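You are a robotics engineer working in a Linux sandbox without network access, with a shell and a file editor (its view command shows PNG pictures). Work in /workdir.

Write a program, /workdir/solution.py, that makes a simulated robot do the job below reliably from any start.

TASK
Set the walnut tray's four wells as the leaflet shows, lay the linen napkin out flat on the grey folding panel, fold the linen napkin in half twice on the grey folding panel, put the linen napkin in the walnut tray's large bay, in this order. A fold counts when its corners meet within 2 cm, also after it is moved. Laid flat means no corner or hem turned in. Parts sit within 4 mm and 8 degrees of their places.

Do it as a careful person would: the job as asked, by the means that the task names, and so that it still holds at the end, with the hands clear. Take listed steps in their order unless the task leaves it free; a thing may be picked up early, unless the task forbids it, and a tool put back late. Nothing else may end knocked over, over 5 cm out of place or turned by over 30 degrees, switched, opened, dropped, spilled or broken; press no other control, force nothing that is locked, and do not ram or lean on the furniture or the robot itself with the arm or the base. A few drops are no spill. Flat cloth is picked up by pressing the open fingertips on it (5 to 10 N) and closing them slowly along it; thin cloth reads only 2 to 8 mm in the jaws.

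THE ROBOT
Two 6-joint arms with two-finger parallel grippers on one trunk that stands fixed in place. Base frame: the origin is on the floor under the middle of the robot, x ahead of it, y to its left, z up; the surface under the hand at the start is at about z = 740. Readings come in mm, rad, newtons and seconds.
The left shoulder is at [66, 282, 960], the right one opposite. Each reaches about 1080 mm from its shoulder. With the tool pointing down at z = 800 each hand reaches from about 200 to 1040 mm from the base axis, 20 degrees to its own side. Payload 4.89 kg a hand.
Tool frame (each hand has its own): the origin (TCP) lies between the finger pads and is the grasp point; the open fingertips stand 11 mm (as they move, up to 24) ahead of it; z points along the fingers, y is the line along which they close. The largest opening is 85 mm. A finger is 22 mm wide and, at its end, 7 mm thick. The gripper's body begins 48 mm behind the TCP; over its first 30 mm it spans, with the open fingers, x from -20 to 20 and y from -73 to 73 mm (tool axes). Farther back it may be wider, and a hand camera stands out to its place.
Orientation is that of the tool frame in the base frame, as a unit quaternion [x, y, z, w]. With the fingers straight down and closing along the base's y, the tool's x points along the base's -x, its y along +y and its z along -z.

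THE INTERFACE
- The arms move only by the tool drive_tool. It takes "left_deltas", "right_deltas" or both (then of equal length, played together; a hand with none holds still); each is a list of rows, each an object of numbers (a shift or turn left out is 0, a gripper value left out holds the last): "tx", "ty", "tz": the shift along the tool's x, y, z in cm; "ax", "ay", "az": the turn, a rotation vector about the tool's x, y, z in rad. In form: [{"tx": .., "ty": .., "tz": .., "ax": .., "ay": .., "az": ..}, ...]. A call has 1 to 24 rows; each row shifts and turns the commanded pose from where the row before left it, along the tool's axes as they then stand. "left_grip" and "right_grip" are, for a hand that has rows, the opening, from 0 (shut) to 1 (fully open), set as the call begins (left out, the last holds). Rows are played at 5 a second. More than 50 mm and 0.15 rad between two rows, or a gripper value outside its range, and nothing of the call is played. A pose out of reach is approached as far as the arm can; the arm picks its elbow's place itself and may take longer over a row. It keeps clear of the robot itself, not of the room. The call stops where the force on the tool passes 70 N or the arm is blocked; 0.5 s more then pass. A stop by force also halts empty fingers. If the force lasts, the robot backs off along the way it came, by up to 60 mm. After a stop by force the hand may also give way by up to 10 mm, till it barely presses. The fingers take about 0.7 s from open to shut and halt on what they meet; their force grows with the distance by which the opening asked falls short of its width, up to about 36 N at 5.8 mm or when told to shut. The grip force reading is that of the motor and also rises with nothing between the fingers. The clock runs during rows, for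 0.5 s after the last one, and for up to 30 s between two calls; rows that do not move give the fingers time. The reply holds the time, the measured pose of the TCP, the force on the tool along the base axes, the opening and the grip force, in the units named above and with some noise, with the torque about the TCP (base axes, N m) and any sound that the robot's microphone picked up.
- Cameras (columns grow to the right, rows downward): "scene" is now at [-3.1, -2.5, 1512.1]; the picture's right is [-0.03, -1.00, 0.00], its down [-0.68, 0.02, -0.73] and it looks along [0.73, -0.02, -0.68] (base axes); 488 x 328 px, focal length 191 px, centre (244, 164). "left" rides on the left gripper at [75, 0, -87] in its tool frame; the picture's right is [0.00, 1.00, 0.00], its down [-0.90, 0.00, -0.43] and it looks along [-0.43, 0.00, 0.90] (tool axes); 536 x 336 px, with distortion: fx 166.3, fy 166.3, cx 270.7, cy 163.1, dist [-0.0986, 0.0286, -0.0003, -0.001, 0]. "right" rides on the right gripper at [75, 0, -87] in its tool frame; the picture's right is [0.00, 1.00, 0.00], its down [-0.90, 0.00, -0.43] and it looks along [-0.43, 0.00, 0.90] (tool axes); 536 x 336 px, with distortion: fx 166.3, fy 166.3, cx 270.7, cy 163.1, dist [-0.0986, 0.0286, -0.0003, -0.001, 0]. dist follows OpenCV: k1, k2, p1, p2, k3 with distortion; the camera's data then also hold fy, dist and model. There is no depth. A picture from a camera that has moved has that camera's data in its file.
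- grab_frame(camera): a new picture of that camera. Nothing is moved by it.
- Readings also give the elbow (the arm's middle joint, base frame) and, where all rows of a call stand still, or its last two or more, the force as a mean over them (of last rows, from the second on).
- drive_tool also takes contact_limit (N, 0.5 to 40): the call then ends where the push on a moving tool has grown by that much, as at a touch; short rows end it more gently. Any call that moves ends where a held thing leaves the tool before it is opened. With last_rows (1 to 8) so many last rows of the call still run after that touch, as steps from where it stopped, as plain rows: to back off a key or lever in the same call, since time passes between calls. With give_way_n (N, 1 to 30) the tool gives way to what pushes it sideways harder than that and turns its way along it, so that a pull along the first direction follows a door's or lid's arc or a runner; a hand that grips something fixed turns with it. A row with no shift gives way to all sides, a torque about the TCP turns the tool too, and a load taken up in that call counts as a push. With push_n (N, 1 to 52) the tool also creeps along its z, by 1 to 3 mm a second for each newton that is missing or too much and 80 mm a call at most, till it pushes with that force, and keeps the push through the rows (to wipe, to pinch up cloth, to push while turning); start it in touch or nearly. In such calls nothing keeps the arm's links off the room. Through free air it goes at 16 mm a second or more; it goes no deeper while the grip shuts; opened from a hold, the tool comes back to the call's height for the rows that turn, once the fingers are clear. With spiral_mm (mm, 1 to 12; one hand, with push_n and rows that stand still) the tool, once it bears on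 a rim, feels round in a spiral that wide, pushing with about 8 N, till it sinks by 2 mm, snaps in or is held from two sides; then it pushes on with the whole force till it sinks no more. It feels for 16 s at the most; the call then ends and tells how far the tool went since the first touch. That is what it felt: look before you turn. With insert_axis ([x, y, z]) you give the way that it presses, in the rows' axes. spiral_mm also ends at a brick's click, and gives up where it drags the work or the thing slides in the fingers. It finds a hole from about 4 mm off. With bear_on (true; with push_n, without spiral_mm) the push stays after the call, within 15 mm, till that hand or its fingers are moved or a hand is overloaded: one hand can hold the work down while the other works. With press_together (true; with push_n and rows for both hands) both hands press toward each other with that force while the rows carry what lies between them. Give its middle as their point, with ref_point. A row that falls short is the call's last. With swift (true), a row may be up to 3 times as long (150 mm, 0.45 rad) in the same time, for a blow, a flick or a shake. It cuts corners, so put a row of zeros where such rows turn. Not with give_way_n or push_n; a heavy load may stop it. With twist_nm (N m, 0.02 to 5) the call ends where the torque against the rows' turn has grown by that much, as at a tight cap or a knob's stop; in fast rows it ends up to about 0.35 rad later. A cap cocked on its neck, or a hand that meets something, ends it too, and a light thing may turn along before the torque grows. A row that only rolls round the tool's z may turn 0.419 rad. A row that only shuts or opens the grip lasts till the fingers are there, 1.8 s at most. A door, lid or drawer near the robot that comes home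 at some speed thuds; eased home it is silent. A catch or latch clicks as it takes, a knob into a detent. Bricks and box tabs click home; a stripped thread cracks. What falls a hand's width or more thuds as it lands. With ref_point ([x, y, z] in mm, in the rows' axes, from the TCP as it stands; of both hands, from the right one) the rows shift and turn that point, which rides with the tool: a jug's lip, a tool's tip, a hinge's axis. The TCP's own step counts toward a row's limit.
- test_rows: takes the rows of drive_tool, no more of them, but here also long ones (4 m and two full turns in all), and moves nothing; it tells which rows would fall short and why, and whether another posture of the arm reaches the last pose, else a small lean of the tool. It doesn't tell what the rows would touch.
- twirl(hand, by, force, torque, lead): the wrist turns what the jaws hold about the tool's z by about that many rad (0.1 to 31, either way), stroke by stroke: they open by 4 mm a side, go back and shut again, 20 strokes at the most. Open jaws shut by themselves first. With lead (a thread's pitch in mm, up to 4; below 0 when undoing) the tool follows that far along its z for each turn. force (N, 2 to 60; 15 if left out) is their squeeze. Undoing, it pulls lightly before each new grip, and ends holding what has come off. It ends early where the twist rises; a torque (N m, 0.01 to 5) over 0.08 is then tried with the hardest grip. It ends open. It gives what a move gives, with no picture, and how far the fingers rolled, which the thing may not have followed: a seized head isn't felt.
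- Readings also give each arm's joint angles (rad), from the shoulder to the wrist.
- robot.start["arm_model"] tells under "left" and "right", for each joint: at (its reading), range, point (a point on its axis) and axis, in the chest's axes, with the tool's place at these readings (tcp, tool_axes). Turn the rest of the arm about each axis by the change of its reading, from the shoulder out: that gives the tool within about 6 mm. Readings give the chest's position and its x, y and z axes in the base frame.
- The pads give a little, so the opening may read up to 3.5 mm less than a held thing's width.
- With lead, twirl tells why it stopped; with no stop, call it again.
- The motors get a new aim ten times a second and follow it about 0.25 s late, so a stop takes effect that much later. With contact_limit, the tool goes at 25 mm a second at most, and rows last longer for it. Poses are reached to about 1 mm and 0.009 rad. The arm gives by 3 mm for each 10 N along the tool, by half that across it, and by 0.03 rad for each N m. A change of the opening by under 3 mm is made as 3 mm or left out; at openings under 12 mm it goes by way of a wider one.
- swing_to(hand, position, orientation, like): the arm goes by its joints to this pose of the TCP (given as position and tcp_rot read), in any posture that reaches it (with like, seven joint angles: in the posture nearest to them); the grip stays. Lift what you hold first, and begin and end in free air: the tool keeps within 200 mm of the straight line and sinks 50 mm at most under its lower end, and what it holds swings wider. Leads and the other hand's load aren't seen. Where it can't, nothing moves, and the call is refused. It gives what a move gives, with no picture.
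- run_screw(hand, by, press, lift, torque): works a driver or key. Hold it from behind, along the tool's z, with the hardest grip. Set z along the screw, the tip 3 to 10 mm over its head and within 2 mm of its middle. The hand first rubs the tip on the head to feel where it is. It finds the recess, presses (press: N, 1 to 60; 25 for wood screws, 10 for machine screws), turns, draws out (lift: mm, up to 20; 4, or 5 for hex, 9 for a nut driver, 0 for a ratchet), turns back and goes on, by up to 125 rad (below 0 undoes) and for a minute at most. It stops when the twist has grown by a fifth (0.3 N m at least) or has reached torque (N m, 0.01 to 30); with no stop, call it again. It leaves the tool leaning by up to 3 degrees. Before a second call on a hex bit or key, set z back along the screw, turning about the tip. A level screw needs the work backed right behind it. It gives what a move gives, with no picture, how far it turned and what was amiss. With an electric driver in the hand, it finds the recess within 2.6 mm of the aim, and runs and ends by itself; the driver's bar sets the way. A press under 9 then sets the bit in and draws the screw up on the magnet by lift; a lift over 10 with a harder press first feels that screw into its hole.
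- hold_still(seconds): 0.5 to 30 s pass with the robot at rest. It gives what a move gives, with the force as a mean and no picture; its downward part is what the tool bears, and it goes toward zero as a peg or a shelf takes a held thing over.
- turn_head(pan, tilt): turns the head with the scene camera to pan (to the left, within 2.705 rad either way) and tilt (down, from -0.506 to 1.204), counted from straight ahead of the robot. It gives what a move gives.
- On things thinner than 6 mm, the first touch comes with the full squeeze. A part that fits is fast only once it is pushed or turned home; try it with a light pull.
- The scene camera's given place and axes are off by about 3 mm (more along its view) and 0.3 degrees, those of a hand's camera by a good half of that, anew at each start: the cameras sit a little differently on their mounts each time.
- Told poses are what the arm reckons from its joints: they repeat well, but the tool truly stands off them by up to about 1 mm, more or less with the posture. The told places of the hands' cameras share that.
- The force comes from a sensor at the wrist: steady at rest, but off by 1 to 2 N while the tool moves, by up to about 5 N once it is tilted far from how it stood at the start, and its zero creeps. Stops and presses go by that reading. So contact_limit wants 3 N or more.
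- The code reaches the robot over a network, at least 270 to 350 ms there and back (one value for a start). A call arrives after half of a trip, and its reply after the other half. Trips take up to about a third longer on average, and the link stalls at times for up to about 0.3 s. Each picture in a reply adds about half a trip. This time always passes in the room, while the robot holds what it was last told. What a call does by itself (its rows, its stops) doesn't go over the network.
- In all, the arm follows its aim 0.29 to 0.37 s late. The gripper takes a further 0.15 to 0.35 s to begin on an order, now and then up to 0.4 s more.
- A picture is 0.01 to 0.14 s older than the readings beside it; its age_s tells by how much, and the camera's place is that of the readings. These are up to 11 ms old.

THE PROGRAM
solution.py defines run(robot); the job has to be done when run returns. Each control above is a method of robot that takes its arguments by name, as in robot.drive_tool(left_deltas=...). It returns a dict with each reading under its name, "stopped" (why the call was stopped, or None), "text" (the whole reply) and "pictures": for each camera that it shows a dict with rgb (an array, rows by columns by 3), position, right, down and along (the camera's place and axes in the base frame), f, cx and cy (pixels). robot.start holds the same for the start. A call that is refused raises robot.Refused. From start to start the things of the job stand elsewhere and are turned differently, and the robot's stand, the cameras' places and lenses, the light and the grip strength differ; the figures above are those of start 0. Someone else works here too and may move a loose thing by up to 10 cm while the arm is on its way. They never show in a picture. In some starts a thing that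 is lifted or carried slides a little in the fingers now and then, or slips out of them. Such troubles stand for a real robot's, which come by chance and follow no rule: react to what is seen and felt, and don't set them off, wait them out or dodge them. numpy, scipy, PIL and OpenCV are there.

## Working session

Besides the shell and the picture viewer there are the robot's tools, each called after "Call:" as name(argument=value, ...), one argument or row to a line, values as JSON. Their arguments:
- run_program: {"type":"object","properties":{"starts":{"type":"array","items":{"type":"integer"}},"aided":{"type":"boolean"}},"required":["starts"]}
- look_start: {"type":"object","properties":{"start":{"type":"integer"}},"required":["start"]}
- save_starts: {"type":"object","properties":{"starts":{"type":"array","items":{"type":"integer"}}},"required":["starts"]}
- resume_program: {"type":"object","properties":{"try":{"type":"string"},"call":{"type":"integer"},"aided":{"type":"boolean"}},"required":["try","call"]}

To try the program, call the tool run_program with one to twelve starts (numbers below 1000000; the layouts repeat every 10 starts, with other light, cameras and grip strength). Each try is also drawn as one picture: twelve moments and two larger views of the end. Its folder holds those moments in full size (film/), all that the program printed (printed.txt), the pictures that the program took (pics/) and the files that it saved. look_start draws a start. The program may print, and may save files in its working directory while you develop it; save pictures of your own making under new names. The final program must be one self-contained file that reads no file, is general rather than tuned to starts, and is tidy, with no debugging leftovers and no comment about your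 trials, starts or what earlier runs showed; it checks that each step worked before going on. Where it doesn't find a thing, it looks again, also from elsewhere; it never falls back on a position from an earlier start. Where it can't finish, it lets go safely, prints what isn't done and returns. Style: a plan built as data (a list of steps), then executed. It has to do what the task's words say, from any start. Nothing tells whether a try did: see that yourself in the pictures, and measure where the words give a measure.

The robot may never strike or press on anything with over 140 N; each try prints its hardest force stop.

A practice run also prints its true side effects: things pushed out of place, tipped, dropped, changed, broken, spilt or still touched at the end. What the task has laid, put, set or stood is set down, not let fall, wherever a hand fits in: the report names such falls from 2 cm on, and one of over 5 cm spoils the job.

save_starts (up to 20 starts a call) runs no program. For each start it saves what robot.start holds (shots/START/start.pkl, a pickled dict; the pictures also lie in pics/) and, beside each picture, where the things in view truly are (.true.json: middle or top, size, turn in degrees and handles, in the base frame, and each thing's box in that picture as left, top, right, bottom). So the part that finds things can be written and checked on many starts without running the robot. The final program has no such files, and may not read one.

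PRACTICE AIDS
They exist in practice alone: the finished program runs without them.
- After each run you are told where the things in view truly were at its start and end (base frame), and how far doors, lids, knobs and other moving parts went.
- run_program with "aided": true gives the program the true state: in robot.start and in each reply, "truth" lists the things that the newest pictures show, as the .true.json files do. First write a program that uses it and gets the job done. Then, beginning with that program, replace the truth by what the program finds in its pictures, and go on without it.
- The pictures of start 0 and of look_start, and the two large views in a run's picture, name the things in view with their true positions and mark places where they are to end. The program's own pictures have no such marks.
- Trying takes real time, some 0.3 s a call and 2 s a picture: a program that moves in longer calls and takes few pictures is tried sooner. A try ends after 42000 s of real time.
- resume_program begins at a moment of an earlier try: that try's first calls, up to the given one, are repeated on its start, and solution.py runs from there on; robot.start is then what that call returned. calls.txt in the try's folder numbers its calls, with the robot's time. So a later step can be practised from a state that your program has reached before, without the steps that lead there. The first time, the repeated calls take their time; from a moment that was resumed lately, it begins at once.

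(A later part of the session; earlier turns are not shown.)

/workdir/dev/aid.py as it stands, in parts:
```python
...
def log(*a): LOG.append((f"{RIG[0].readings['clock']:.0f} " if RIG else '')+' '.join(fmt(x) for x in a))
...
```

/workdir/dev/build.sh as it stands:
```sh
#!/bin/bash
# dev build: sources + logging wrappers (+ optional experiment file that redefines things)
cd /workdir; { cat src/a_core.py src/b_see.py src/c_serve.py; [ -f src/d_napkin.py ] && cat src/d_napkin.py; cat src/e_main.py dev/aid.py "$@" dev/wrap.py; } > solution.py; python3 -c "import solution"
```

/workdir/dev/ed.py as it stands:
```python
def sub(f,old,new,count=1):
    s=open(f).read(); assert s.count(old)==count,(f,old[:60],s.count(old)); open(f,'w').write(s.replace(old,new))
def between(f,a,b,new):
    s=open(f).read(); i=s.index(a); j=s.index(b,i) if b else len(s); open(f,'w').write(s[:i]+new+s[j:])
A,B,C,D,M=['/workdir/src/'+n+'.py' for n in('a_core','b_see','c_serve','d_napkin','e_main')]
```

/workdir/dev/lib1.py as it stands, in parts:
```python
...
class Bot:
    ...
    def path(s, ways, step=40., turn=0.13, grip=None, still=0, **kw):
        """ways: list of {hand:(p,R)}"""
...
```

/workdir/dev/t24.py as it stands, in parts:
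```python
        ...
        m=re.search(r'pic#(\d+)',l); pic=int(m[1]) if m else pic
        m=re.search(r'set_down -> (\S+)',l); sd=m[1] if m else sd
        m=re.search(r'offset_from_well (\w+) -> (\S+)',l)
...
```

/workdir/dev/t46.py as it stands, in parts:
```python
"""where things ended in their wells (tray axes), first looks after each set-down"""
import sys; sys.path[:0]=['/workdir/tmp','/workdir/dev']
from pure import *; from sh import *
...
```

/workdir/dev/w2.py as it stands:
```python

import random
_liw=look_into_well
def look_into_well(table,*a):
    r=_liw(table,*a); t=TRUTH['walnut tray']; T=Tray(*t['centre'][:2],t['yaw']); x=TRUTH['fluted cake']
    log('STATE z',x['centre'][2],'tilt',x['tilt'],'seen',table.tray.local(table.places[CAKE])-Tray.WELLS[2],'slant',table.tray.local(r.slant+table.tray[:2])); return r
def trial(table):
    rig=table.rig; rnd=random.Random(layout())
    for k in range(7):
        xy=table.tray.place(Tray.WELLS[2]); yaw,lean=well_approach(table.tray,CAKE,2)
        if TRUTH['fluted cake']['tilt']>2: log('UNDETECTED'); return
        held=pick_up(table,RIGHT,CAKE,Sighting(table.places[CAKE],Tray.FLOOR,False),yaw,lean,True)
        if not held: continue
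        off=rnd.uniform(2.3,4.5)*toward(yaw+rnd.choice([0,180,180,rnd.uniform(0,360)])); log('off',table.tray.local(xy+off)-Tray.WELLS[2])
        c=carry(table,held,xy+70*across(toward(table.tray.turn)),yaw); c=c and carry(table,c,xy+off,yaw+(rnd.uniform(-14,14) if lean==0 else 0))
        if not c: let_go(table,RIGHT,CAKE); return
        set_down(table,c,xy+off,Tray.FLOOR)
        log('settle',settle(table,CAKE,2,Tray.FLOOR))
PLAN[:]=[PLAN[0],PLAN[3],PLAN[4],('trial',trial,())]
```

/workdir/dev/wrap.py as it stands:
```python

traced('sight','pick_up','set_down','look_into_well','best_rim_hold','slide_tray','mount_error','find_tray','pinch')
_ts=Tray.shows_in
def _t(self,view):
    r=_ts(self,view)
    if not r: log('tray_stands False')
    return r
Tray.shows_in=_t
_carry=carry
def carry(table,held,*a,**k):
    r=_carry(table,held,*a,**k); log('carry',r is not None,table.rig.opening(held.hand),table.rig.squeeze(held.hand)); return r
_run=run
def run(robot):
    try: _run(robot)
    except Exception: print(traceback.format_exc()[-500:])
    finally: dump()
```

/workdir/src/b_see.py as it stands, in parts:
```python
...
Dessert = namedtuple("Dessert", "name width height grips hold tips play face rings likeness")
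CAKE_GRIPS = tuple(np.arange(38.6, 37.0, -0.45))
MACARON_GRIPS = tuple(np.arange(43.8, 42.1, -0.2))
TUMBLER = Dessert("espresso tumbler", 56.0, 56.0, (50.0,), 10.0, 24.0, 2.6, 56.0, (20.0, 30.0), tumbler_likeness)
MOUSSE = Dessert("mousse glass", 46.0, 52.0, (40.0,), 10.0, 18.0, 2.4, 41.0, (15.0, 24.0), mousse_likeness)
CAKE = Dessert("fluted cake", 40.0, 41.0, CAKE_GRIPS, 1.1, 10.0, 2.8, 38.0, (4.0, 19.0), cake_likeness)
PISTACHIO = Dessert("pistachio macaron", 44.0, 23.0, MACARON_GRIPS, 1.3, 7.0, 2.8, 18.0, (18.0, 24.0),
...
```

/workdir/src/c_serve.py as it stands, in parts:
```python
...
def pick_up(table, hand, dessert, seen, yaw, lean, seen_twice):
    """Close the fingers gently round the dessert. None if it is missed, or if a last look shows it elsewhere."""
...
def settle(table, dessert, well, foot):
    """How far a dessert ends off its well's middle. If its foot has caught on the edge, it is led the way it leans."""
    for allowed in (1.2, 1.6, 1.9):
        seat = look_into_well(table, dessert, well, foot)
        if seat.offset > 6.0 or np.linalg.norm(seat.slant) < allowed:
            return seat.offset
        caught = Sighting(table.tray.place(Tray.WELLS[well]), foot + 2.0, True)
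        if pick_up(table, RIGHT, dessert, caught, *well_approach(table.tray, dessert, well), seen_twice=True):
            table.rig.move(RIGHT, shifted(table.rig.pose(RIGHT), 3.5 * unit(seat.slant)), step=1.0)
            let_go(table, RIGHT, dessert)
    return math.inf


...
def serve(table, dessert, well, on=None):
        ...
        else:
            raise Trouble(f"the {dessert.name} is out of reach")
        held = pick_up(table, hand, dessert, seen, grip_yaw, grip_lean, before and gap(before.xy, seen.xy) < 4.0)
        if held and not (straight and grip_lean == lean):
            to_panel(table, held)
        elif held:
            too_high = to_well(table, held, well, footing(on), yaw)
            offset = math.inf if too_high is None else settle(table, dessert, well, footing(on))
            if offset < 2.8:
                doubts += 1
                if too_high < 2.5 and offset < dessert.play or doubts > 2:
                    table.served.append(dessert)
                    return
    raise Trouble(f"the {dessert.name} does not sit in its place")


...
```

Call:
run_program(
  starts=[680,684,688,689,691,693],
  aided=true,
)

```text
start 680: the program ran to its end; ended at 537 s after 312 calls; force stops 0; side effects: none; picture: runs/041_start680/film.png
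truly, at the start (base frame, mm): walnut tray middle [814.0, -429.0, 748.0], turned 92.0 degrees; espresso tumbler middle [742.0, 311.0, 773.0], turned -92.0 degrees; mousse glass middle [641.0, 291.0, 771.0], turned -137.0 degrees; fluted cake middle [738.0, 148.0, 765.0], turned -48.0 degrees; pistachio macaron middle [805.0, 165.0, 756.0], turned -179.0 degrees; raspberry macaron middle [764.0, 431.0, 751.0], turned -95.0 degrees; linen napkin middle [1008.0, 349.0, 749.0], its own corners [[986.0, 214.0, 741.0], [872.0, 244.0, 742.0], [1000.0, 499.0, 777.0], [1082.0, 463.0, 741.0]], 45% lying open; grey folding panel top [830.0, -100.0, 740.0], turned 0.0 degrees; walnut tray's large bay top [776.0, -431.0, 747.0], turned 92.0 degrees; slate platter middle [730.0, 215.0, 742.0], turned -90.0 degrees
truly, at the end (base frame, mm): walnut tray middle [814.0, -429.0, 748.0], turned 92.0 degrees; espresso tumbler middle [742.0, 311.0, 773.0], turned -92.0 degrees; mousse glass middle [932.0, -455.0, 773.0], turned -137.0 degrees; fluted cake middle [930.0, -395.0, 767.0], turned -17.0 degrees; pistachio macaron middle [805.0, 165.0, 756.0], turned -179.0 degrees; raspberry macaron middle [764.0, 431.0, 751.0], turned -95.0 degrees; linen napkin middle [1008.0, 349.0, 749.0], its own corners [[986.0, 214.0, 741.0], [872.0, 244.0, 742.0], [1000.0, 499.0, 777.0], [1082.0, 463.0, 741.0]], 45% lying open; grey folding panel top [830.0, -100.0, 740.0], turned 0.0 degrees; walnut tray's large bay top [776.0, -431.0, 747.0], turned 92.0 degrees; slate platter middle [730.0, 215.0, 742.0], turned -90.0 degrees
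All steps are done.

start 684: the program ran to its end; ended at 492 s after 294 calls; force stops 0; side effects: none; picture: runs/041_start684/film.png
truly, at the start (base frame, mm): walnut tray middle [831.0, -428.0, 748.0], turned 103.0 degrees; espresso tumbler middle [789.0, 310.0, 773.0], turned 23.0 degrees; mousse glass middle [645.0, 137.0, 771.0], turned 39.0 degrees; fluted cake middle [797.0, 220.0, 765.0], turned 148.0 degrees; pistachio macaron middle [643.0, 223.0, 756.0], turned 111.0 degrees; raspberry macaron middle [724.0, 409.0, 751.0], turned 125.0 degrees; linen napkin middle [983.0, 324.0, 749.0], its own corners [[999.0, 182.0, 741.0], [868.0, 201.0, 742.0], [905.0, 474.0, 741.0], [1053.0, 450.0, 741.0]], 48% lying open; grey folding panel top [830.0, -100.0, 740.0], turned 0.0 degrees; walnut tray's large bay top [794.0, -437.0, 747.0], turned 103.0 degrees; slate platter middle [716.0, 220.0, 742.0], turned -95.0 degrees
truly, at the end (base frame, mm): walnut tray middle [831.0, -428.0, 748.0], turned 103.0 degrees; espresso tumbler middle [789.0, 310.0, 773.0], turned 23.0 degrees; mousse glass middle [953.0, -430.0, 773.0], turned 39.0 degrees; fluted cake middle [939.0, -370.0, 767.0], turned 159.0 degrees; pistachio macaron middle [643.0, 223.0, 756.0], turned 111.0 degrees; raspberry macaron middle [724.0, 409.0, 751.0], turned 125.0 degrees; linen napkin middle [983.0, 324.0, 749.0], its own corners [[999.0, 182.0, 741.0], [868.0, 201.0, 742.0], [905.0, 474.0, 741.0], [1053.0, 450.0, 741.0]], 48% lying open; grey folding panel top [830.0, -100.0, 740.0], turned 0.0 degrees; walnut tray's large bay top [794.0, -436.0, 747.0], turned 103.0 degrees; slate platter middle [716.0, 220.0, 742.0], turned -95.0 degrees
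All steps are done.

start 688: the program ran to its end; ended at 484 s after 286 calls; force stops 0; side effects: none; picture: runs/041_start688/film.png
truly, at the start (base frame, mm): walnut tray middle [816.0, -458.0, 748.0], turned 109.0 degrees; espresso tumbler middle [789.0, 337.0, 773.0], turned -90.0 degrees; mousse glass middle [599.0, 54.0, 766.0], turned 38.0 degrees; fluted cake middle [695.0, 462.0, 760.0], turned 17.0 degrees; pistachio macaron middle [692.0, 348.0, 756.0], turned -86.0 degrees; raspberry macaron middle [627.0, 279.0, 755.0], turned 132.0 degrees; linen napkin middle [982.0, 348.0, 749.0], its own corners [[939.0, 210.0, 741.0], [831.0, 276.0, 741.0], [968.0, 517.0, 741.0], [1094.0, 436.0, 741.0]], 48% lying open; grey folding panel top [830.0, -50.0, 740.0], turned 0.0 degrees; walnut tray's large bay top [780.0, -470.0, 747.0], turned 109.0 degrees; slate platter middle [730.0, 272.0, 742.0], turned -90.0 degrees
truly, at the end (base frame, mm): walnut tray middle [816.0, -458.0, 748.0], turned 109.0 degrees; espresso tumbler middle [789.0, 337.0, 773.0], turned -90.0 degrees; mousse glass middle [936.0, -448.0, 773.0], turned 33.0 degrees; fluted cake middle [917.0, -391.0, 767.0], turned -15.0 degrees; pistachio macaron middle [692.0, 348.0, 756.0], turned -86.0 degrees; raspberry macaron middle [627.0, 279.0, 755.0], turned 132.0 degrees; linen napkin middle [982.0, 348.0, 749.0], its own corners [[939.0, 210.0, 741.0], [831.0, 276.0, 741.0], [968.0, 517.0, 741.0], [1094.0, 436.0, 741.0]], 48% lying open; grey folding panel top [830.0, -50.0, 740.0], turned 0.0 degrees; walnut tray's large bay top [780.0, -470.0, 747.0], turned 109.0 degrees; slate platter middle [730.0, 272.0, 742.0], turned -90.0 degrees
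All steps are done.

start 689: the program ran to its end; ended at 546 s after 314 calls; force stops 0; side effects: none; picture: runs/041_start689/film.png
truly, at the start (base frame, mm): walnut tray middle [842.0, -484.0, 748.0], turned 113.0 degrees; espresso tumbler middle [660.0, 376.0, 772.0], turned 55.0 degrees; mousse glass middle [790.0, 420.0, 766.0], turned -88.0 degrees; fluted cake middle [619.0, 277.0, 764.0], turned -73.0 degrees; pistachio macaron middle [748.0, 249.0, 756.0], turned -48.0 degrees; raspberry macaron middle [638.0, 191.0, 756.0], turned 59.0 degrees; linen napkin middle [1016.0, 359.0, 750.0], its own corners [[1024.0, 215.0, 741.0], [899.0, 247.0, 741.0], [954.0, 509.0, 768.0], [1092.0, 484.0, 741.0]], 43% lying open; grey folding panel top [830.0, -50.0, 740.0], turned 0.0 degrees; walnut tray's large bay top [807.0, -499.0, 747.0], turned 113.0 degrees; slate platter middle [728.0, 264.0, 742.0], turned -92.0 degrees
truly, at the end (base frame, mm): walnut tray middle [842.0, -484.0, 748.0], turned 113.0 degrees; espresso tumbler middle [660.0, 376.0, 772.0], turned 55.0 degrees; mousse glass middle [962.0, -466.0, 773.0], turned -88.0 degrees; fluted cake middle [939.0, -407.0, 767.0], turned -52.0 degrees; pistachio macaron middle [748.0, 249.0, 756.0], turned -48.0 degrees; raspberry macaron middle [638.0, 191.0, 756.0], turned 59.0 degrees; linen napkin middle [1016.0, 359.0, 750.0], its own corners [[1024.0, 215.0, 741.0], [899.0, 247.0, 741.0], [954.0, 509.0, 768.0], [1092.0, 484.0, 741.0]], 43% lying open; grey folding panel top [830.0, -50.0, 740.0], turned 0.0 degrees; walnut tray's large bay top [807.0, -499.0, 747.0], turned 113.0 degrees; slate platter middle [728.0, 264.0, 742.0], turned -92.0 degrees
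All steps are done.

start 691: the program ran to its end; ended at 424 s after 255 calls; force stops 0; side effects: none; picture: runs/041_start691/film.png
truly, at the start (base frame, mm): walnut tray middle [846.0, -443.0, 748.0], turned -48.0 degrees; espresso tumbler middle [787.0, 299.0, 768.0], turned -165.0 degrees; mousse glass middle [602.0, 34.0, 769.0], turned 90.0 degrees; fluted cake middle [635.0, 100.0, 765.0], turned -130.0 degrees; pistachio macaron middle [720.0, 43.0, 756.0], turned -65.0 degrees; raspberry macaron middle [702.0, 174.0, 756.0], turned -157.0 degrees; linen napkin middle [991.0, 209.0, 748.0], its own corners [[961.0, 67.0, 741.0], [845.0, 124.0, 742.0], [969.0, 378.0, 741.0], [1105.0, 307.0, 741.0]], 48% lying open; grey folding panel top [830.0, -200.0, 740.0], turned 0.0 degrees; walnut tray's large bay top [874.0, -417.0, 747.0], turned -48.0 degrees; slate platter middle [718.0, 116.0, 742.0], turned -94.0 degrees
truly, at the end (base frame, mm): walnut tray middle [846.0, -443.0, 748.0], turned -48.0 degrees; espresso tumbler middle [787.0, 299.0, 768.0], turned -165.0 degrees; mousse glass middle [739.0, -499.0, 773.0], turned 92.0 degrees; fluted cake middle [814.0, -518.0, 777.0], turned -97.0 degrees; pistachio macaron middle [720.0, 43.0, 756.0], turned -65.0 degrees; raspberry macaron middle [702.0, 174.0, 756.0], turned -157.0 degrees; linen napkin middle [991.0, 209.0, 748.0], its own corners [[961.0, 67.0, 741.0], [845.0, 124.0, 742.0], [969.0, 378.0, 741.0], [1105.0, 307.0, 741.0]], 48% lying open; grey folding panel top [830.0, -200.0, 740.0], turned 0.0 degrees; walnut tray's large bay top [874.0, -417.0, 747.0], turned -48.0 degrees; slate platter middle [718.0, 116.0, 742.0], turned -94.0 degrees
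All steps are done.

start 693: the program ran to its end; ended at 232 s after 139 calls; force stops 0; side effects: none; picture: runs/041_start693/film.png
truly, at the start (base frame, mm): walnut tray middle [772.0, -373.0, 748.0], turned -165.0 degrees; espresso tumbler middle [630.0, 159.0, 773.0], turned -65.0 degrees; mousse glass middle [868.0, 385.0, 766.0], turned -80.0 degrees; fluted cake middle [795.0, 299.0, 765.0], turned -19.0 degrees; pistachio macaron middle [800.0, 197.0, 756.0], turned 2.0 degrees; raspberry macaron middle [770.0, 423.0, 751.0], turned -126.0 degrees; linen napkin middle [999.0, 253.0, 750.0], its own corners [[973.0, 112.0, 741.0], [855.0, 163.0, 742.0], [1002.0, 404.0, 778.0], [1095.0, 357.0, 741.0]], 44% lying open; grey folding panel top [830.0, -100.0, 740.0], turned 0.0 degrees; walnut tray's large bay top [782.0, -410.0, 747.0], turned -165.0 degrees; slate platter middle [715.0, 230.0, 742.0], turned -90.0 degrees
truly, at the end (base frame, mm): walnut tray middle [772.0, -373.0, 748.0], turned -165.0 degrees; espresso tumbler middle [630.0, 159.0, 773.0], turned -65.0 degrees; mousse glass middle [769.0, -251.0, 773.0], turned -80.0 degrees; fluted cake middle [711.0, -267.0, 770.0], turned 4.0 degrees; pistachio macaron middle [800.0, 197.0, 756.0], turned 2.0 degrees; raspberry macaron middle [770.0, 423.0, 751.0], turned -126.0 degrees; linen napkin middle [999.0, 253.0, 750.0], its own corners [[973.0, 112.0, 741.0], [855.0, 163.0, 742.0], [1002.0, 404.0, 778.0], [1095.0, 357.0, 741.0]], 44% lying open; grey folding panel top [830.0, -100.0, 740.0], turned 0.0 degrees; walnut tray's large bay top [782.0, -410.0, 747.0], turned -165.0 degrees; slate platter middle [715.0, 230.0, 742.0], turned -90.0 degrees
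All steps are done.
```

```bash
cd /workdir && for s in 680 684 688 689 691 693; do echo; echo "## $s"; sed -n '/sight .* flut/,$p' runs/041_start$s/log.txt | grep -vE 'pic#|sight|look_into|name' | sed -E 's/stopped in row.*left the tool.*/left/; s/pick_up.*\(([0-9.]+) ([0-9.]+) ([0-9.]+) ([0-9.]+)\)$/P \1 \2 \3 \4/; s/ 8[0-9]\.[0-9] 0\.[0-9]//; s/^[0-9]+ +//; s/carry True [0-9.]+/c/; s/set_down ->/sd/; s/STATE z 7[0-9.]+//' | tr '\n' ';' | sed 's/\(settle [^;]*\);/\1\n/g'; done
```

```text
## 680
P 38.1 1.9;c 1.6;sd 0.3;STOP left;P 38.4 1.3;c 1.2;c 1.6;sd -0.1; tilt 0 seen (-0.7 -0.4) slant (0.1 -0.0);STOP left;P 38.8 1.1;off (-0.2 4.2);c 1.1;c 0.8;sd 1.4; tilt 10 seen (-0.2 -1.9) slant (0.3 -3.2);STOP left;P 38.4 1.8; tilt 0 seen (0.6 -3.0) slant (0.5 -1.2);settle 3.0
P 37.6 1.4;off (4.4 -0.0);c 2.0;c 1.6;STOP left;sd 1.2; tilt 9 seen (-1.3 -1.2) slant (-1.8 -0.9);P 38.8 1.1; tilt 0 seen (1.4 -1.0) slant (0.9 -0.2);settle 1.7
P 38.1 2.4;off (3.1 -0.0);c 1.9;c 1.7;sd 1.0; tilt 7 seen (-2.4 -0.5) slant (-2.0 -0.2);STOP left;P 38.8 1.7; tilt 0 seen (-1.7 -0.6) slant (-0.4 -0.1);settle 1.8
P 38.8 1.8;off (2.9 0.0);c 1.0;c 0.8;STOP left;sd 1.0; tilt 8 seen (-1.4 -1.1) slant (-2.0 -1.2);P 38.8 1.3; tilt 0 seen (1.4 -1.4) slant (0.8 -0.3);settle 2.0
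P 37.6 1.8;off (3.5 0.0);c 1.5;c 2.0;sd 1.4; tilt 8 seen (-1.5 -1.4) slant (-2.0 -1.3);P 37.6 1.7; tilt 0 seen (0.5 -1.9) slant (0.5 -0.6);settle 2.0
STOP left;P 38.8 1.3;off (3.9 0.0);c 0.8;c 0.8;sd 1.3; tilt 10 seen (-1.8 -0.3) slant (-2.5 -0.2);P 38.8 1.2; tilt 0 seen (0.4 -0.5) slant (0.6 0.0);settle 0.6
STOP left;P 38.4 1.6;off (2.5 -0.0);c 1.5;c 0.9;sd 1.5; tilt 9 seen (-1.0 -1.3) slant (-1.9 -1.4);P 38.8 1.1; tilt 7 seen (-2.9 -0.7) slant (-2.6 -0.2);P 37.6 1.6; tilt 0 seen (-2.3 0.2) slant (-0.5 0.1);settle 2.3

## 684
STOP left;P 38.1 1.3;c 1.0;sd -0.1;STOP left;STOP left;P 38.4 1.1;c 1.0;c 0.7;sd 0.2; tilt 0 seen (-0.1 -0.6) slant (0.6 0.0);STOP left;P 38.9 1.2;off (-2.2 -1.7);c 0.8;c 0.9;sd -0.1; tilt 0 seen (-1.1 -1.2) slant (-0.5 -0.6);settle 1.6
P 38.9 1.1;off (2.5 0.0);c 1.2;c 1.7;STOP left;sd 0.3; tilt 8 seen (-2.0 -1.2) slant (-1.5 -1.0);P 38.9 1.2; tilt 0 seen (-0.2 -1.4) slant (-0.0 -1.1);settle 1.4
P 38.9 1.2;off (4.0 -0.0);c 1.3;c 0.9;sd 1.0; tilt 10 seen (-2.1 0.4) slant (-3.0 0.3);STOP left;P 38.4 1.2; tilt 0 seen (-1.3 -0.1) slant (-0.5 -0.2);settle 1.3
STOP left;P 38.9 1.5;off (2.7 -0.0);c 0.8;c 0.8;sd 0.8; tilt 8 seen (-1.3 -0.8) slant (-1.1 -0.9);P 38.4 1.1; tilt 0 seen (-1.0 -2.2) slant (-0.0 -1.2);settle 2.4
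STOP left;P 38.4 1.3;off (2.4 0.0);c 1.6;c 1.2;STOP left;sd 0.9; tilt 7 seen (-2.0 0.0) slant (-2.3 -0.1);STOP left;P 39.5 1.2; tilt 0 seen (-1.1 -0.1) slant (-0.5 -0.2);settle 1.1
P 38.9 1.1;off (2.7 0.0);c 1.0;c 0.7;sd 0.7; tilt 7 seen (-2.4 -0.3) slant (-2.4 -0.4);P 38.4 1.4; tilt 0 seen (-1.3 -0.8) slant (-0.3 -0.5);settle 1.5
P 38.9 1.6;off (3.6 -0.0);c 1.0;c 1.0;sd 0.2; tilt 10 seen (-1.8 0.1) slant (-2.5 0.2);P 38.1 1.2; tilt 0 seen (1.0 -0.5) slant (0.9 -0.3);settle 1.1

## 688
P 38.8 1.3;c 0.9;sd 0.3;STOP left;P 38.5 1.2;STOP left;c 1.3;c 1.0;sd 0.6; tilt 0 seen (0.3 -0.2) slant (0.8 0.6);P 38.8 1.2;off (2.8 0.0);c 1.1;c 1.1;STOP left;sd 0.4; tilt 8 seen (-1.8 -1.8) slant (-2.2 -1.3);STOP left;P 37.4 1.2; tilt 0 seen (-1.8 -1.7) slant (-0.5 -0.4);settle 2.5
STOP left;P 39.2 1.3;off (2.4 0.0);c 1.0;c 1.0;sd 0.2; tilt 7 seen (-2.2 -0.9) slant (-2.4 -0.3);P 38.8 1.4; tilt 0 seen (-1.3 -1.2) slant (-0.5 -0.3);settle 1.7
STOP left;P 38.5 1.1;off (2.4 -0.2);c 0.9;c 1.3;sd 0.2; tilt 7 seen (-2.2 -1.0) slant (-2.1 -0.3);STOP left;STOP left;P 38.1 1.2; tilt 0 seen (-1.7 -0.8) slant (-0.5 -0.1);settle 1.9
STOP left;P 38.8 1.3;off (-2.7 -0.0);c 0.4;c 1.4;sd 0.2; tilt 0 seen (-2.3 -0.2) slant (-0.7 0.3);settle 2.3
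STOP left;P 38.8 1.5;off (1.2 3.8);c 1.3;c 0.9;sd 0.3; tilt 8 seen (-1.0 -1.6) slant (-1.0 -1.7);STOP left;P 39.2 1.3; tilt 0 seen (-0.2 -3.1) slant (0.2 -1.1);settle 3.1
P 38.8 1.1;off (4.3 0.0);c 0.7;c 1.1;sd 0.9; tilt 10 seen (-1.7 -0.7) slant (-2.9 -0.2);P 38.8 1.4; tilt 0 seen (1.2 0.1) slant (1.1 0.7);settle 1.2
STOP left;P 38.8 1.8;off (3.1 -2.7);c 1.4;c 1.5;sd 0.9; tilt 8 seen (-1.8 -1.0) slant (-2.4 0.3);STOP left;P 38.5 1.1; tilt 0 seen (-1.2 0.8) slant (-0.3 1.0);settle 1.4

## 689
STOP left;P 38.9 1.5;c 0.5;sd 1.0;STOP left;P 37.9 1.2;c 1.3;c 1.1;sd 0.8; tilt 0 seen (1.1 -0.2) slant (1.2 -0.1);P 39.1 1.3; tilt 0 seen (1.3 0.2) slant (1.4 0.6);STOP left;P 37.7 1.3;off (3.3 0.0);c 1.3;c 1.9;sd 1.7; tilt 10 seen (-2.4 0.1) slant (-2.8 0.0);P 38.9 1.3; tilt 0 seen (0.3 -0.5) slant (0.6 -0.2);settle 0.6
STOP left;P 38.4 1.6;off (2.0 -3.2);c 0.3;c 1.1;sd 0.5; tilt 8 seen (-1.5 -0.1) slant (-1.4 0.6);STOP left;P 37.7 1.5; tilt 0 seen (-0.8 1.7) slant (0.3 1.2);settle 1.9
P 38.9 1.3;off (-2.5 0.0);c 0.8;c 0.7;sd -0.1; tilt 0 seen (-2.1 0.2) slant (-0.6 0.1);settle 2.1
P 38.9 1.6;off (-2.5 0.9);c 1.0;c 0.6;sd 0.5; tilt 8 seen (0.5 -0.4) slant (1.9 -0.7);STOP left;P 37.9 1.3; tilt 0 seen (-0.6 -1.6) slant (-0.0 -0.9);settle 1.7
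P 38.9 1.2;off (-2.8 0.0);c 1.1;c 0.9;sd 0.8; tilt 7 seen (1.7 0.3) slant (2.8 0.3);STOP left;P 37.9 1.5; tilt 0 seen (1.4 0.6) slant (1.3 0.4);settle 1.5
P 38.9 1.1;off (-3.1 0.0);c 1.7;c 1.6;sd 0.5; tilt 8 seen (1.1 0.8) slant (1.8 1.0);STOP left;P 38.4 1.1; tilt 0 seen (-0.0 1.7) slant (0.7 1.4);settle 1.7
STOP left;P 38.4 1.8;off (-0.4 -2.7);c 1.1;c 1.8;sd 1.0; tilt 0 seen (0.1 -2.3) slant (0.4 -0.9);settle 2.3

## 691
P 33.6 11.1;c 0.8;c 0.4;sd 1.1; tilt 0 seen (1.5 -0.1) slant (0.2 0.2);STOP left;P 38.1 1.7;off (2.6 -0.0);c 1.4;c 0.8;STOP left;sd 0.9; tilt 8 seen (-1.3 -0.8) slant (-2.1 -0.7);P 38.7 1.3; tilt 0 seen (0.6 -0.7) slant (0.3 -0.1);settle 0.9
P 38.7 1.5;off (-3.2 1.1);c 2.0;c 1.7;STOP left;sd 1.0; tilt 8 seen (1.0 -0.9) slant (1.3 -1.0);P 38.1 2.0; tilt 0 seen (-1.7 -1.7) slant (-1.3 -0.5);settle 2.4
STOP left;P 38.1 1.1;off (2.5 0.4);c 1.5;c 1.6;sd 0.6; tilt 8 seen (-1.7 -1.7) slant (-2.5 -1.1);STOP left;P 38.7 1.1; tilt 0 seen (-1.0 -1.6) slant (-1.0 -0.4);settle 1.9
P 38.7 1.4;off (4.0 0.1);c 1.2;c 1.3;sd 0.8; tilt 8 seen (-1.1 -1.1) slant (-2.1 -0.9);P 38.7 1.2; tilt 0 seen (0.3 -1.0) slant (-0.1 -0.3);settle 1.0
P 38.7 1.3;off (4.1 -0.0);c 0.7;c 0.9;sd 1.2; tilt 10 seen (-1.7 -0.7) slant (-3.2 -0.0);P 38.7 1.3; tilt 0 seen (0.9 0.7) slant (0.1 0.4);settle 1.1
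P 38.7 1.2;off (2.4 0.0);c 1.6;c 1.4;sd 0.0; tilt 0 seen (1.8 -0.0) slant (0.3 0.2);settle 1.8
P 39.3 1.4;off (0.7 3.1);c 0.1;c 1.7;sd 33.6; tilt 0 seen (2.2 46.9) slant (0.6 18.2);settle 46.9

## 693
STOP left;P 38.4 1.1;c 1.7;sd 0.0;STOP left;P 38.8 1.3;c 1.4;c 1.0;sd 0.0; tilt 0 seen (-0.5 -0.9) slant (0.2 -0.7);STOP left;P 37.9 1.2;off (2.8 0.0);c 1.2;c 1.2;STOP left;sd 1.0; tilt 10 seen (-2.3 0.7) slant (-2.6 -0.3);STOP left;P 39.6 1.1; tilt 0 seen (0.3 -0.4) slant (0.5 -0.8);settle 0.5
P 38.8 1.2;off (-3.3 0.0);c 0.6;c 0.9;sd 1.8; tilt 8 seen (-0.2 1.0) slant (1.1 0.5);settle 1.1
UNDETECTED;
```

```bash
cd /workdir && cat > tmp/e.py <<'EOF'
import sys; sys.path.insert(0,'/workdir/dev')
from ed import *
sub(B,'CAKE_GRIPS = tuple(np.arange(38.6, 37.0, -0.45))\n','')
sub(B,'CAKE_GRIPS, 1.1, 10.0, 2.8, 38.0','(38.0, 37.6, 37.2), 1.0, 10.0, 3.2, 38.0')
sub(C,'(1.2, 1.6, 1.9)','(1.05, 1.6, 1.9)')
sub(C,'if offset < 2.8:','if offset < max(dessert.play, 2.8):')
EOF
python3 tmp/e.py; bash dev/build.sh dev/w2.py
cat > dev/cl.sh <<'EOF'
r=$1; shift
for s in "$@"; do echo; echo "## $s"; sed -n '/sight .* flut/,$p' /workdir/runs/${r}_start$s/log.txt | grep -vE 'pic#|sight|look_into|name|set_down|off ' | sed -E 's/STOP stopped in row.*left the tool.*/L/; s/pick_up.*\(([0-9.]+) ([0-9.]+) ([0-9.]+) ([0-9.]+)\)$/P \1 \2 \3 \4/; s/ 8[0-9]\.[0-9] 0\.[0-9]//; s/^[0-9]+ +//; s/carry True [0-9.]+/c/; s/STATE z 7[0-9.]+ //; s/seen.*slant//' | tr '\n' ';' | sed 's/\(settle [^;]*\);/\1\n/g'; done
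EOF
```

```text
(no output)
```

Call:
run_program(
  starts=[701,692,703,695,696,697],
  aided=true,
)

```text
start 701: the program ran to its end; ended at 583 s after 363 calls; force stops 0; side effects: none; picture: runs/042_start701/film.png
truly, at the start (base frame, mm): walnut tray middle [846.0, -443.0, 748.0], turned -48.0 degrees; espresso tumbler middle [787.0, 299.0, 768.0], turned -165.0 degrees; mousse glass middle [602.0, 34.0, 769.0], turned 90.0 degrees; fluted cake middle [635.0, 100.0, 765.0], turned -130.0 degrees; pistachio macaron middle [720.0, 43.0, 756.0], turned -65.0 degrees; raspberry macaron middle [702.0, 174.0, 756.0], turned -157.0 degrees; linen napkin middle [991.0, 209.0, 748.0], its own corners [[961.0, 67.0, 741.0], [845.0, 124.0, 742.0], [969.0, 378.0, 741.0], [1105.0, 307.0, 741.0]], 48% lying open; grey folding panel top [830.0, -200.0, 740.0], turned 0.0 degrees; walnut tray's large bay top [874.0, -417.0, 747.0], turned -48.0 degrees; slate platter middle [718.0, 116.0, 742.0], turned -94.0 degrees
truly, at the end (base frame, mm): walnut tray middle [846.0, -443.0, 748.0], turned -48.0 degrees; espresso tumbler middle [787.0, 299.0, 768.0], turned -165.0 degrees; mousse glass middle [738.0, -500.0, 773.0], turned 97.0 degrees; fluted cake middle [778.0, -547.0, 767.0], turned -144.0 degrees; pistachio macaron middle [720.0, 43.0, 756.0], turned -65.0 degrees; raspberry macaron middle [702.0, 174.0, 756.0], turned -157.0 degrees; linen napkin middle [991.0, 209.0, 748.0], its own corners [[961.0, 67.0, 741.0], [845.0, 124.0, 742.0], [969.0, 378.0, 741.0], [1105.0, 307.0, 741.0]], 48% lying open; grey folding panel top [830.0, -200.0, 740.0], turned 0.0 degrees; walnut tray's large bay top [874.0, -417.0, 747.0],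 turned -48.0 degrees; slate platter middle [718.0, 116.0, 742.0], turned -94.0 degrees
All steps are done.

start 692: the program ran to its end; ended at 286 s after 174 calls; force stops 0; side effects: gourmand canele broken; picture: runs/042_start692/film.png
truly, at the start (base frame, mm): walnut tray middle [864.0, -445.0, 748.0], turned 147.0 degrees; espresso tumbler middle [759.0, 170.0, 773.0], turned -72.0 degrees; mousse glass middle [687.0, 55.0, 771.0], turned -111.0 degrees; fluted cake middle [657.0, 146.0, 765.0], turned 28.0 degrees; pistachio macaron middle [782.0, 32.0, 756.0], turned -172.0 degrees; raspberry macaron middle [762.0, 287.0, 751.0], turned -29.0 degrees; linen napkin middle [960.0, 204.0, 749.0], its own corners [[986.0, 64.0, 741.0], [855.0, 73.0, 743.0], [875.0, 351.0, 741.0], [1062.0, 333.0, 741.0]], 47% lying open; grey folding panel top [830.0, -200.0, 740.0], turned 0.0 degrees; walnut tray's large bay top [844.0, -476.0, 747.0], turned 147.0 degrees; slate platter middle [717.0, 128.0, 742.0], turned -89.0 degrees
truly, at the end (base frame, mm): walnut tray middle [864.0, -445.0, 748.0], turned 147.0 degrees; espresso tumbler middle [759.0, 170.0, 773.0], turned -72.0 degrees; mousse glass middle [952.0, -362.0, 773.0], turned -112.0 degrees; fluted cake middle [901.0, -330.0, 767.0], turned 23.0 degrees; pistachio macaron middle [782.0, 32.0, 756.0], turned -172.0 degrees; raspberry macaron middle [762.0, 287.0, 751.0], turned -29.0 degrees; linen napkin middle [960.0, 204.0, 749.0], its own corners [[986.0, 64.0, 741.0], [855.0, 73.0, 743.0], [875.0, 351.0, 741.0], [1062.0, 333.0, 741.0]], 47% lying open; grey folding panel top [830.0, -200.0, 740.0], turned 0.0 degrees; walnut tray's large bay top [844.0, -477.0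, 747.0], turned 147.0 degrees; slate platter middle [717.0, 128.0, 742.0], turned -89.0 degrees
All steps are done.

start 703: the program ran to its end; ended at 248 s after 135 calls; force stops 0; side effects: none; picture: runs/042_start703/film.png
truly, at the start (base frame, mm): walnut tray middle [772.0, -373.0, 748.0], turned -165.0 degrees; espresso tumbler middle [630.0, 159.0, 773.0], turned -65.0 degrees; mousse glass middle [868.0, 385.0, 766.0], turned -80.0 degrees; fluted cake middle [795.0, 299.0, 765.0], turned -19.0 degrees; pistachio macaron middle [800.0, 197.0, 756.0], turned 2.0 degrees; raspberry macaron middle [770.0, 423.0, 751.0], turned -126.0 degrees; linen napkin middle [999.0, 253.0, 750.0], its own corners [[973.0, 112.0, 741.0], [855.0, 163.0, 742.0], [1002.0, 404.0, 778.0], [1095.0, 357.0, 741.0]], 44% lying open; grey folding panel top [830.0, -100.0, 740.0], turned 0.0 degrees; walnut tray's large bay top [782.0, -410.0, 747.0], turned -165.0 degrees
truly, at the end (base frame, mm): walnut tray middle [772.0, -373.0, 748.0], turned -165.0 degrees; espresso tumbler middle [630.0, 159.0, 773.0], turned -65.0 degrees; mousse glass middle [768.0, -251.0, 773.0], turned -80.0 degrees; fluted cake middle [728.0, -334.0, 767.0], turned -8.0 degrees; pistachio macaron middle [800.0, 197.0, 756.0], turned 2.0 degrees; raspberry macaron middle [770.0, 423.0, 751.0], turned -126.0 degrees; linen napkin middle [999.0, 253.0, 750.0], its own corners [[973.0, 112.0, 741.0], [855.0, 163.0, 742.0], [1002.0, 404.0, 778.0], [1095.0, 357.0, 741.0]], 44% lying open; grey folding panel top [830.0, -100.0, 740.0], turned 0.0 degrees; walnut tray's large bay top [782.0, -410.0, 747.0], turned -165.0 degrees; slate platter middle [715.0, 230.0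, 742.0], turned -90.0 degrees
All steps are done.

start 695: the program ran to its end; ended at 558 s after 333 calls; force stops 0; side effects: none; picture: runs/042_start695/film.png
truly, at the start (base frame, mm): walnut tray middle [811.0, -616.0, 748.0], turned 164.0 degrees; espresso tumbler middle [720.0, 334.0, 768.0], turned 173.0 degrees; mousse glass middle [609.0, -87.0, 766.0], turned 150.0 degrees; fluted cake middle [707.0, 234.0, 764.0], turned -36.0 degrees; pistachio macaron middle [858.0, 271.0, 751.0], turned -173.0 degrees; raspberry macaron middle [648.0, 72.0, 756.0], turned 34.0 degrees; linen napkin middle [978.0, 216.0, 748.0], its own corners [[1019.0, 77.0, 741.0], [892.0, 69.0, 742.0], [875.0, 354.0, 741.0], [1034.0, 354.0, 741.0]], 49% lying open; grey folding panel top [830.0, -200.0, 740.0], turned 0.0 degrees; walnut tray's large bay top [800.0, -653.0, 747.0], turned 164.0 degrees; slate platter middle [717.0, 121.0, 742.0], turned -89.0 degrees
truly, at the end (base frame, mm): walnut tray middle [810.0, -616.0, 748.0], turned 164.0 degrees; espresso tumbler middle [720.0, 334.0, 768.0], turned 173.0 degrees; mousse glass middle [870.0, -511.0, 773.0], turned 150.0 degrees; fluted cake middle [812.0, -492.0, 767.0], turned -42.0 degrees; pistachio macaron middle [858.0, 271.0, 751.0], turned -173.0 degrees; raspberry macaron middle [648.0, 72.0, 756.0], turned 34.0 degrees; linen napkin middle [978.0, 216.0, 748.0], its own corners [[1019.0, 77.0, 741.0], [892.0, 69.0, 742.0], [875.0, 354.0, 741.0], [1034.0, 354.0, 741.0]], 49% lying open; grey folding panel top [830.0, -200.0, 740.0], turned 0.0 degrees; walnut tray's large bay top [800.0, -653.0, 747.0], turned 164.0 degrees; slate platter middle [717.0, 121.0, 742.0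], turned -89.0 degrees
All steps are done.

start 696: the program ran to its end; ended at 421 s after 246 calls; force stops 0; side effects: none; picture: runs/042_start696/film.png
truly, at the start (base frame, mm): walnut tray middle [848.0, -434.0, 748.0], turned -95.0 degrees; espresso tumbler middle [689.0, 170.0, 773.0], turned -63.0 degrees; mousse glass middle [649.0, 73.0, 771.0], turned -56.0 degrees; fluted cake middle [645.0, 261.0, 760.0], turned 33.0 degrees; pistachio macaron middle [768.0, 23.0, 756.0], turned 18.0 degrees; raspberry macaron middle [715.0, 279.0, 751.0], turned 82.0 degrees; linen napkin middle [1011.0, 180.0, 751.0], its own corners [[1025.0, 38.0, 741.0], [896.0, 54.0, 742.0], [937.0, 335.0, 741.0], [1088.0, 306.0, 742.0]], 47% lying open; grey folding panel top [830.0, -200.0, 740.0], turned 0.0 degrees; walnut tray's large bay top [886.0, -438.0, 747.0], turned -95.0 degrees; slate platter middle [723.0, 110.0, 742.0], turned -89.0 degrees
truly, at the end (base frame, mm): walnut tray middle [847.0, -434.0, 748.0], turned -95.0 degrees; espresso tumbler middle [689.0, 170.0, 773.0], turned -63.0 degrees; mousse glass middle [733.0, -395.0, 773.0], turned -59.0 degrees; fluted cake middle [796.0, -461.0, 767.0], turned 64.0 degrees; pistachio macaron middle [768.0, 23.0, 756.0], turned 18.0 degrees; raspberry macaron middle [715.0, 279.0, 751.0], turned 82.0 degrees; linen napkin middle [1011.0, 180.0, 751.0], its own corners [[1025.0, 38.0, 741.0], [896.0, 54.0, 742.0], [937.0, 335.0, 741.0], [1088.0, 306.0, 742.0]], 47% lying open; grey folding panel top [830.0, -200.0, 740.0], turned 0.0 degrees; walnut tray's large bay top [885.0, -438.0, 747.0], turned -95.0 degrees; slate platter middle [723.0, 110.0, 742.0], turned -89.0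 degrees
All steps are done.

start 697: the program ran to its end; ended at 145 s after 87 calls; force stops 0; side effects: none; picture: runs/042_start697/film.png
truly, at the start (base frame, mm): walnut tray middle [810.0, -435.0, 748.0], turned -41.0 degrees; espresso tumbler middle [857.0, 275.0, 768.0], turned -41.0 degrees; mousse glass middle [633.0, 32.0, 769.0], turned 148.0 degrees; fluted cake middle [757.0, 32.0, 765.0], turned 88.0 degrees; pistachio macaron middle [604.0, 108.0, 754.0], turned -10.0 degrees; raspberry macaron middle [753.0, 128.0, 756.0], turned 7.0 degrees; linen napkin middle [999.0, 136.0, 748.0], its own corners [[973.0, 1.0, 741.0], [862.0, 36.0, 742.0], [950.0, 297.0, 741.0], [1085.0, 242.0, 741.0]], 48% lying open; grey folding panel top [830.0, -200.0, 740.0], turned 0.0 degrees; walnut tray's large bay top [835.0, -406.0, 747.0], turned -41.0 degrees; slate platter middle [716.0, 140.0, 742.0], turned -94.0 degrees
truly, at the end (base frame, mm): walnut tray middle [810.0, -435.0, 748.0], turned -41.0 degrees; espresso tumbler middle [857.0, 275.0, 768.0], turned -41.0 degrees; mousse glass middle [711.0, -505.0, 773.0], turned 145.0 degrees; fluted cake middle [802.0, -493.0, 772.0], turned 84.0 degrees; pistachio macaron middle [604.0, 108.0, 754.0], turned -10.0 degrees; raspberry macaron middle [753.0, 128.0, 756.0], turned 7.0 degrees; linen napkin middle [999.0, 136.0, 748.0], its own corners [[973.0, 1.0, 741.0], [862.0, 36.0, 742.0], [950.0, 297.0, 741.0], [1085.0, 242.0, 741.0]], 48% lying open; grey folding panel top [830.0, -200.0, 740.0], turned 0.0 degrees; walnut tray's large bay top [835.0, -406.0, 747.0], turned -41.0 degrees; slate platter middle [716.0, 140.0, 742.0], turned -94.0 degrees
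All steps are done.
```

```bash
cd /workdir && bash dev/cl.sh 042 701 692 703 695 696 697
```

```text
## 701
L;P 38.0 1.4;L;c 0.6;c 1.3;tilt 12  (1.0 0.0);L;P 38.4 1.4;c 1.2;L;P 38.4 1.4;c 0.1;c 0.0;tilt 0  (0.0 0.0);P 38.4 1.6;c 1.2;c 1.4;tilt 0  (-1.0 0.0);L;P 36.8 2.1;c 2.3;c 2.5;tilt 8  (-2.7 1.1);L;P 38.4 1.1;tilt 0  (-0.2 0.2);settle 0.0
P 36.8 1.8;c 1.8;c 1.2;tilt 8  (1.1 -1.0);L;L;P 38.0 1.0;tilt 0  (-0.3 -0.8);settle 2.6
L;P 38.4 1.4;c 0.4;c 0.2;tilt 8  (-2.9 -0.6);P 38.0 1.2;tilt 0  (-0.1 -0.4);settle 1.4
P 38.4 1.0;c 1.6;c 0.8;tilt 10  (-3.4 -0.2);L;P 36.8 1.8;tilt 0  (-0.3 -0.0);settle 0.5
P 36.8 1.6;c 1.4;c 2.5;tilt 8  (-2.5 -0.7);P 36.8 1.9;tilt 0  (0.1 0.2);settle 0.9
L;P 40.0 1.9;c 0.7;c 0.7;tilt 7  (-3.0 0.2);P 38.8 1.2;tilt 0  (-1.7 -0.1);L;P 38.0 0.7;tilt 0  (-2.3 0.3);P 38.0 1.5;settle inf
P 37.6 0.9;c 1.1;c 1.4;tilt 8  (-1.6 -2.3);P 36.8 2.0;tilt 0  (-0.9 -0.7);settle 2.6

## 692
L;P 38.0 0.4;c 0.5;c 0.1;tilt 0  (-0.0 0.2);P 38.4 1.5;c 1.0;c 2.0;tilt 8  (1.3 0.8);L;P 38.0 1.2;tilt 0  (-0.3 1.0);settle 2.9
P 60.8 0.1;P 60.8 0.0;P 59.6 0.0;P 60.8 0.0;P 60.8 0.2;P 60.8 0.1;
## 703
P 38.9 1.0;L;c 1.2;P 38.3 1.0;c 1.2;c 1.0;tilt 0  (1.1 -0.5);P 38.3 1.2;tilt 0  (0.7 -1.1);P 38.9 1.7;c 0.9;c 1.5;tilt 9  (-2.5 -0.0);P 38.9 1.2;tilt 0  (0.6 -0.8);settle 0.8
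P 38.9 1.4;L;carry False 37.7 0.1;
## 695
P 36.7 2.7;c 2.7;P 37.7 1.7;c 1.7;c 1.1;tilt 0  (-0.4 -1.3);P 37.7 1.9;tilt 0  (-0.5 -1.0);P 37.9 1.3;c 1.9;c 1.6;L;tilt 7  (1.5 -0.3);L;L;P 36.0 1.7;tilt 0  (0.8 -1.0);settle 0.8
P 36.0 1.7;c 1.8;c 1.5;L;tilt 7  (2.1 -0.1);P 37.7 1.0;tilt 0  (0.5 -0.7);settle 0.6
P 36.7 1.5;c 1.4;c 1.6;tilt 7  (-1.7 -0.4);L;P 37.9 0.8;tilt 0  (-0.4 -0.5);settle 1.3
P 36.5 1.8;c 1.6;c 1.5;tilt 7  (-1.6 -0.3);P 60.0 0.2;tilt 7  (-1.7 -0.1);P 37.7 0.9;tilt 0  (-0.4 0.4);settle 2.2
P 37.9 1.2;c 1.1;c 0.9;tilt 7  (2.2 -1.6);L;P 60.0 0.0;tilt 0  (-0.7 -0.5);settle 2.0
L;L;P 37.9 0.8;c 0.5;c 0.1;tilt 9  (1.4 -0.5);P 38.4 1.1;tilt 0  (-0.0 -0.8);settle 2.0
P 38.9 1.0;c 0.6;c 0.4;tilt 8  (-2.0 -1.2);L;P 37.7 0.5;tilt 0  (0.1 -1.6);settle 2.7

## 696
L;P 37.7 1.3;c 0.7;L;P 38.5 1.0;c 1.6;c 1.3;tilt 0  (0.5 0.2);L;P 38.5 1.2;c 0.8;c 1.7;tilt 9  (-0.5 -3.5);L;P 38.5 1.2;tilt 0  (-0.7 -1.6);L;P 38.1 1.5;tilt 0  (-0.8 -1.7);P 36.6 2.5;settle inf
P 36.6 2.5;c 2.0;c 2.3;tilt 0  (-1.1 -1.6);L;P 38.9 1.7;tilt 0  (-0.8 -1.5);L;P 38.5 1.2;L;tilt 0  (-0.9 -1.6);settle 2.6
P 38.5 1.1;c 0.9;c 1.2;L;tilt 10  (1.4 -0.6);L;P 38.1 1.5;tilt 0  (-0.6 -0.7);settle 1.4
L;P 38.5 1.2;c 0.2;c 1.3;tilt 9  (-0.6 -3.2);L;P 38.1 1.6;L;tilt 0  (-0.0 -1.9);L;P 38.5 1.7;tilt 0  (-0.6 -1.5);settle 2.3
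P 38.9 1.4;c 0.2;L;carry False 38.1 0.0;
## 697
P 38.1 1.0;c 0.9;c 1.1;L;tilt 7  (1.8 0.2);L;P 38.8 1.0;tilt 0  (0.2 -0.1);L;P 38.1 1.0;L;carry False 37.4 0.0;
```

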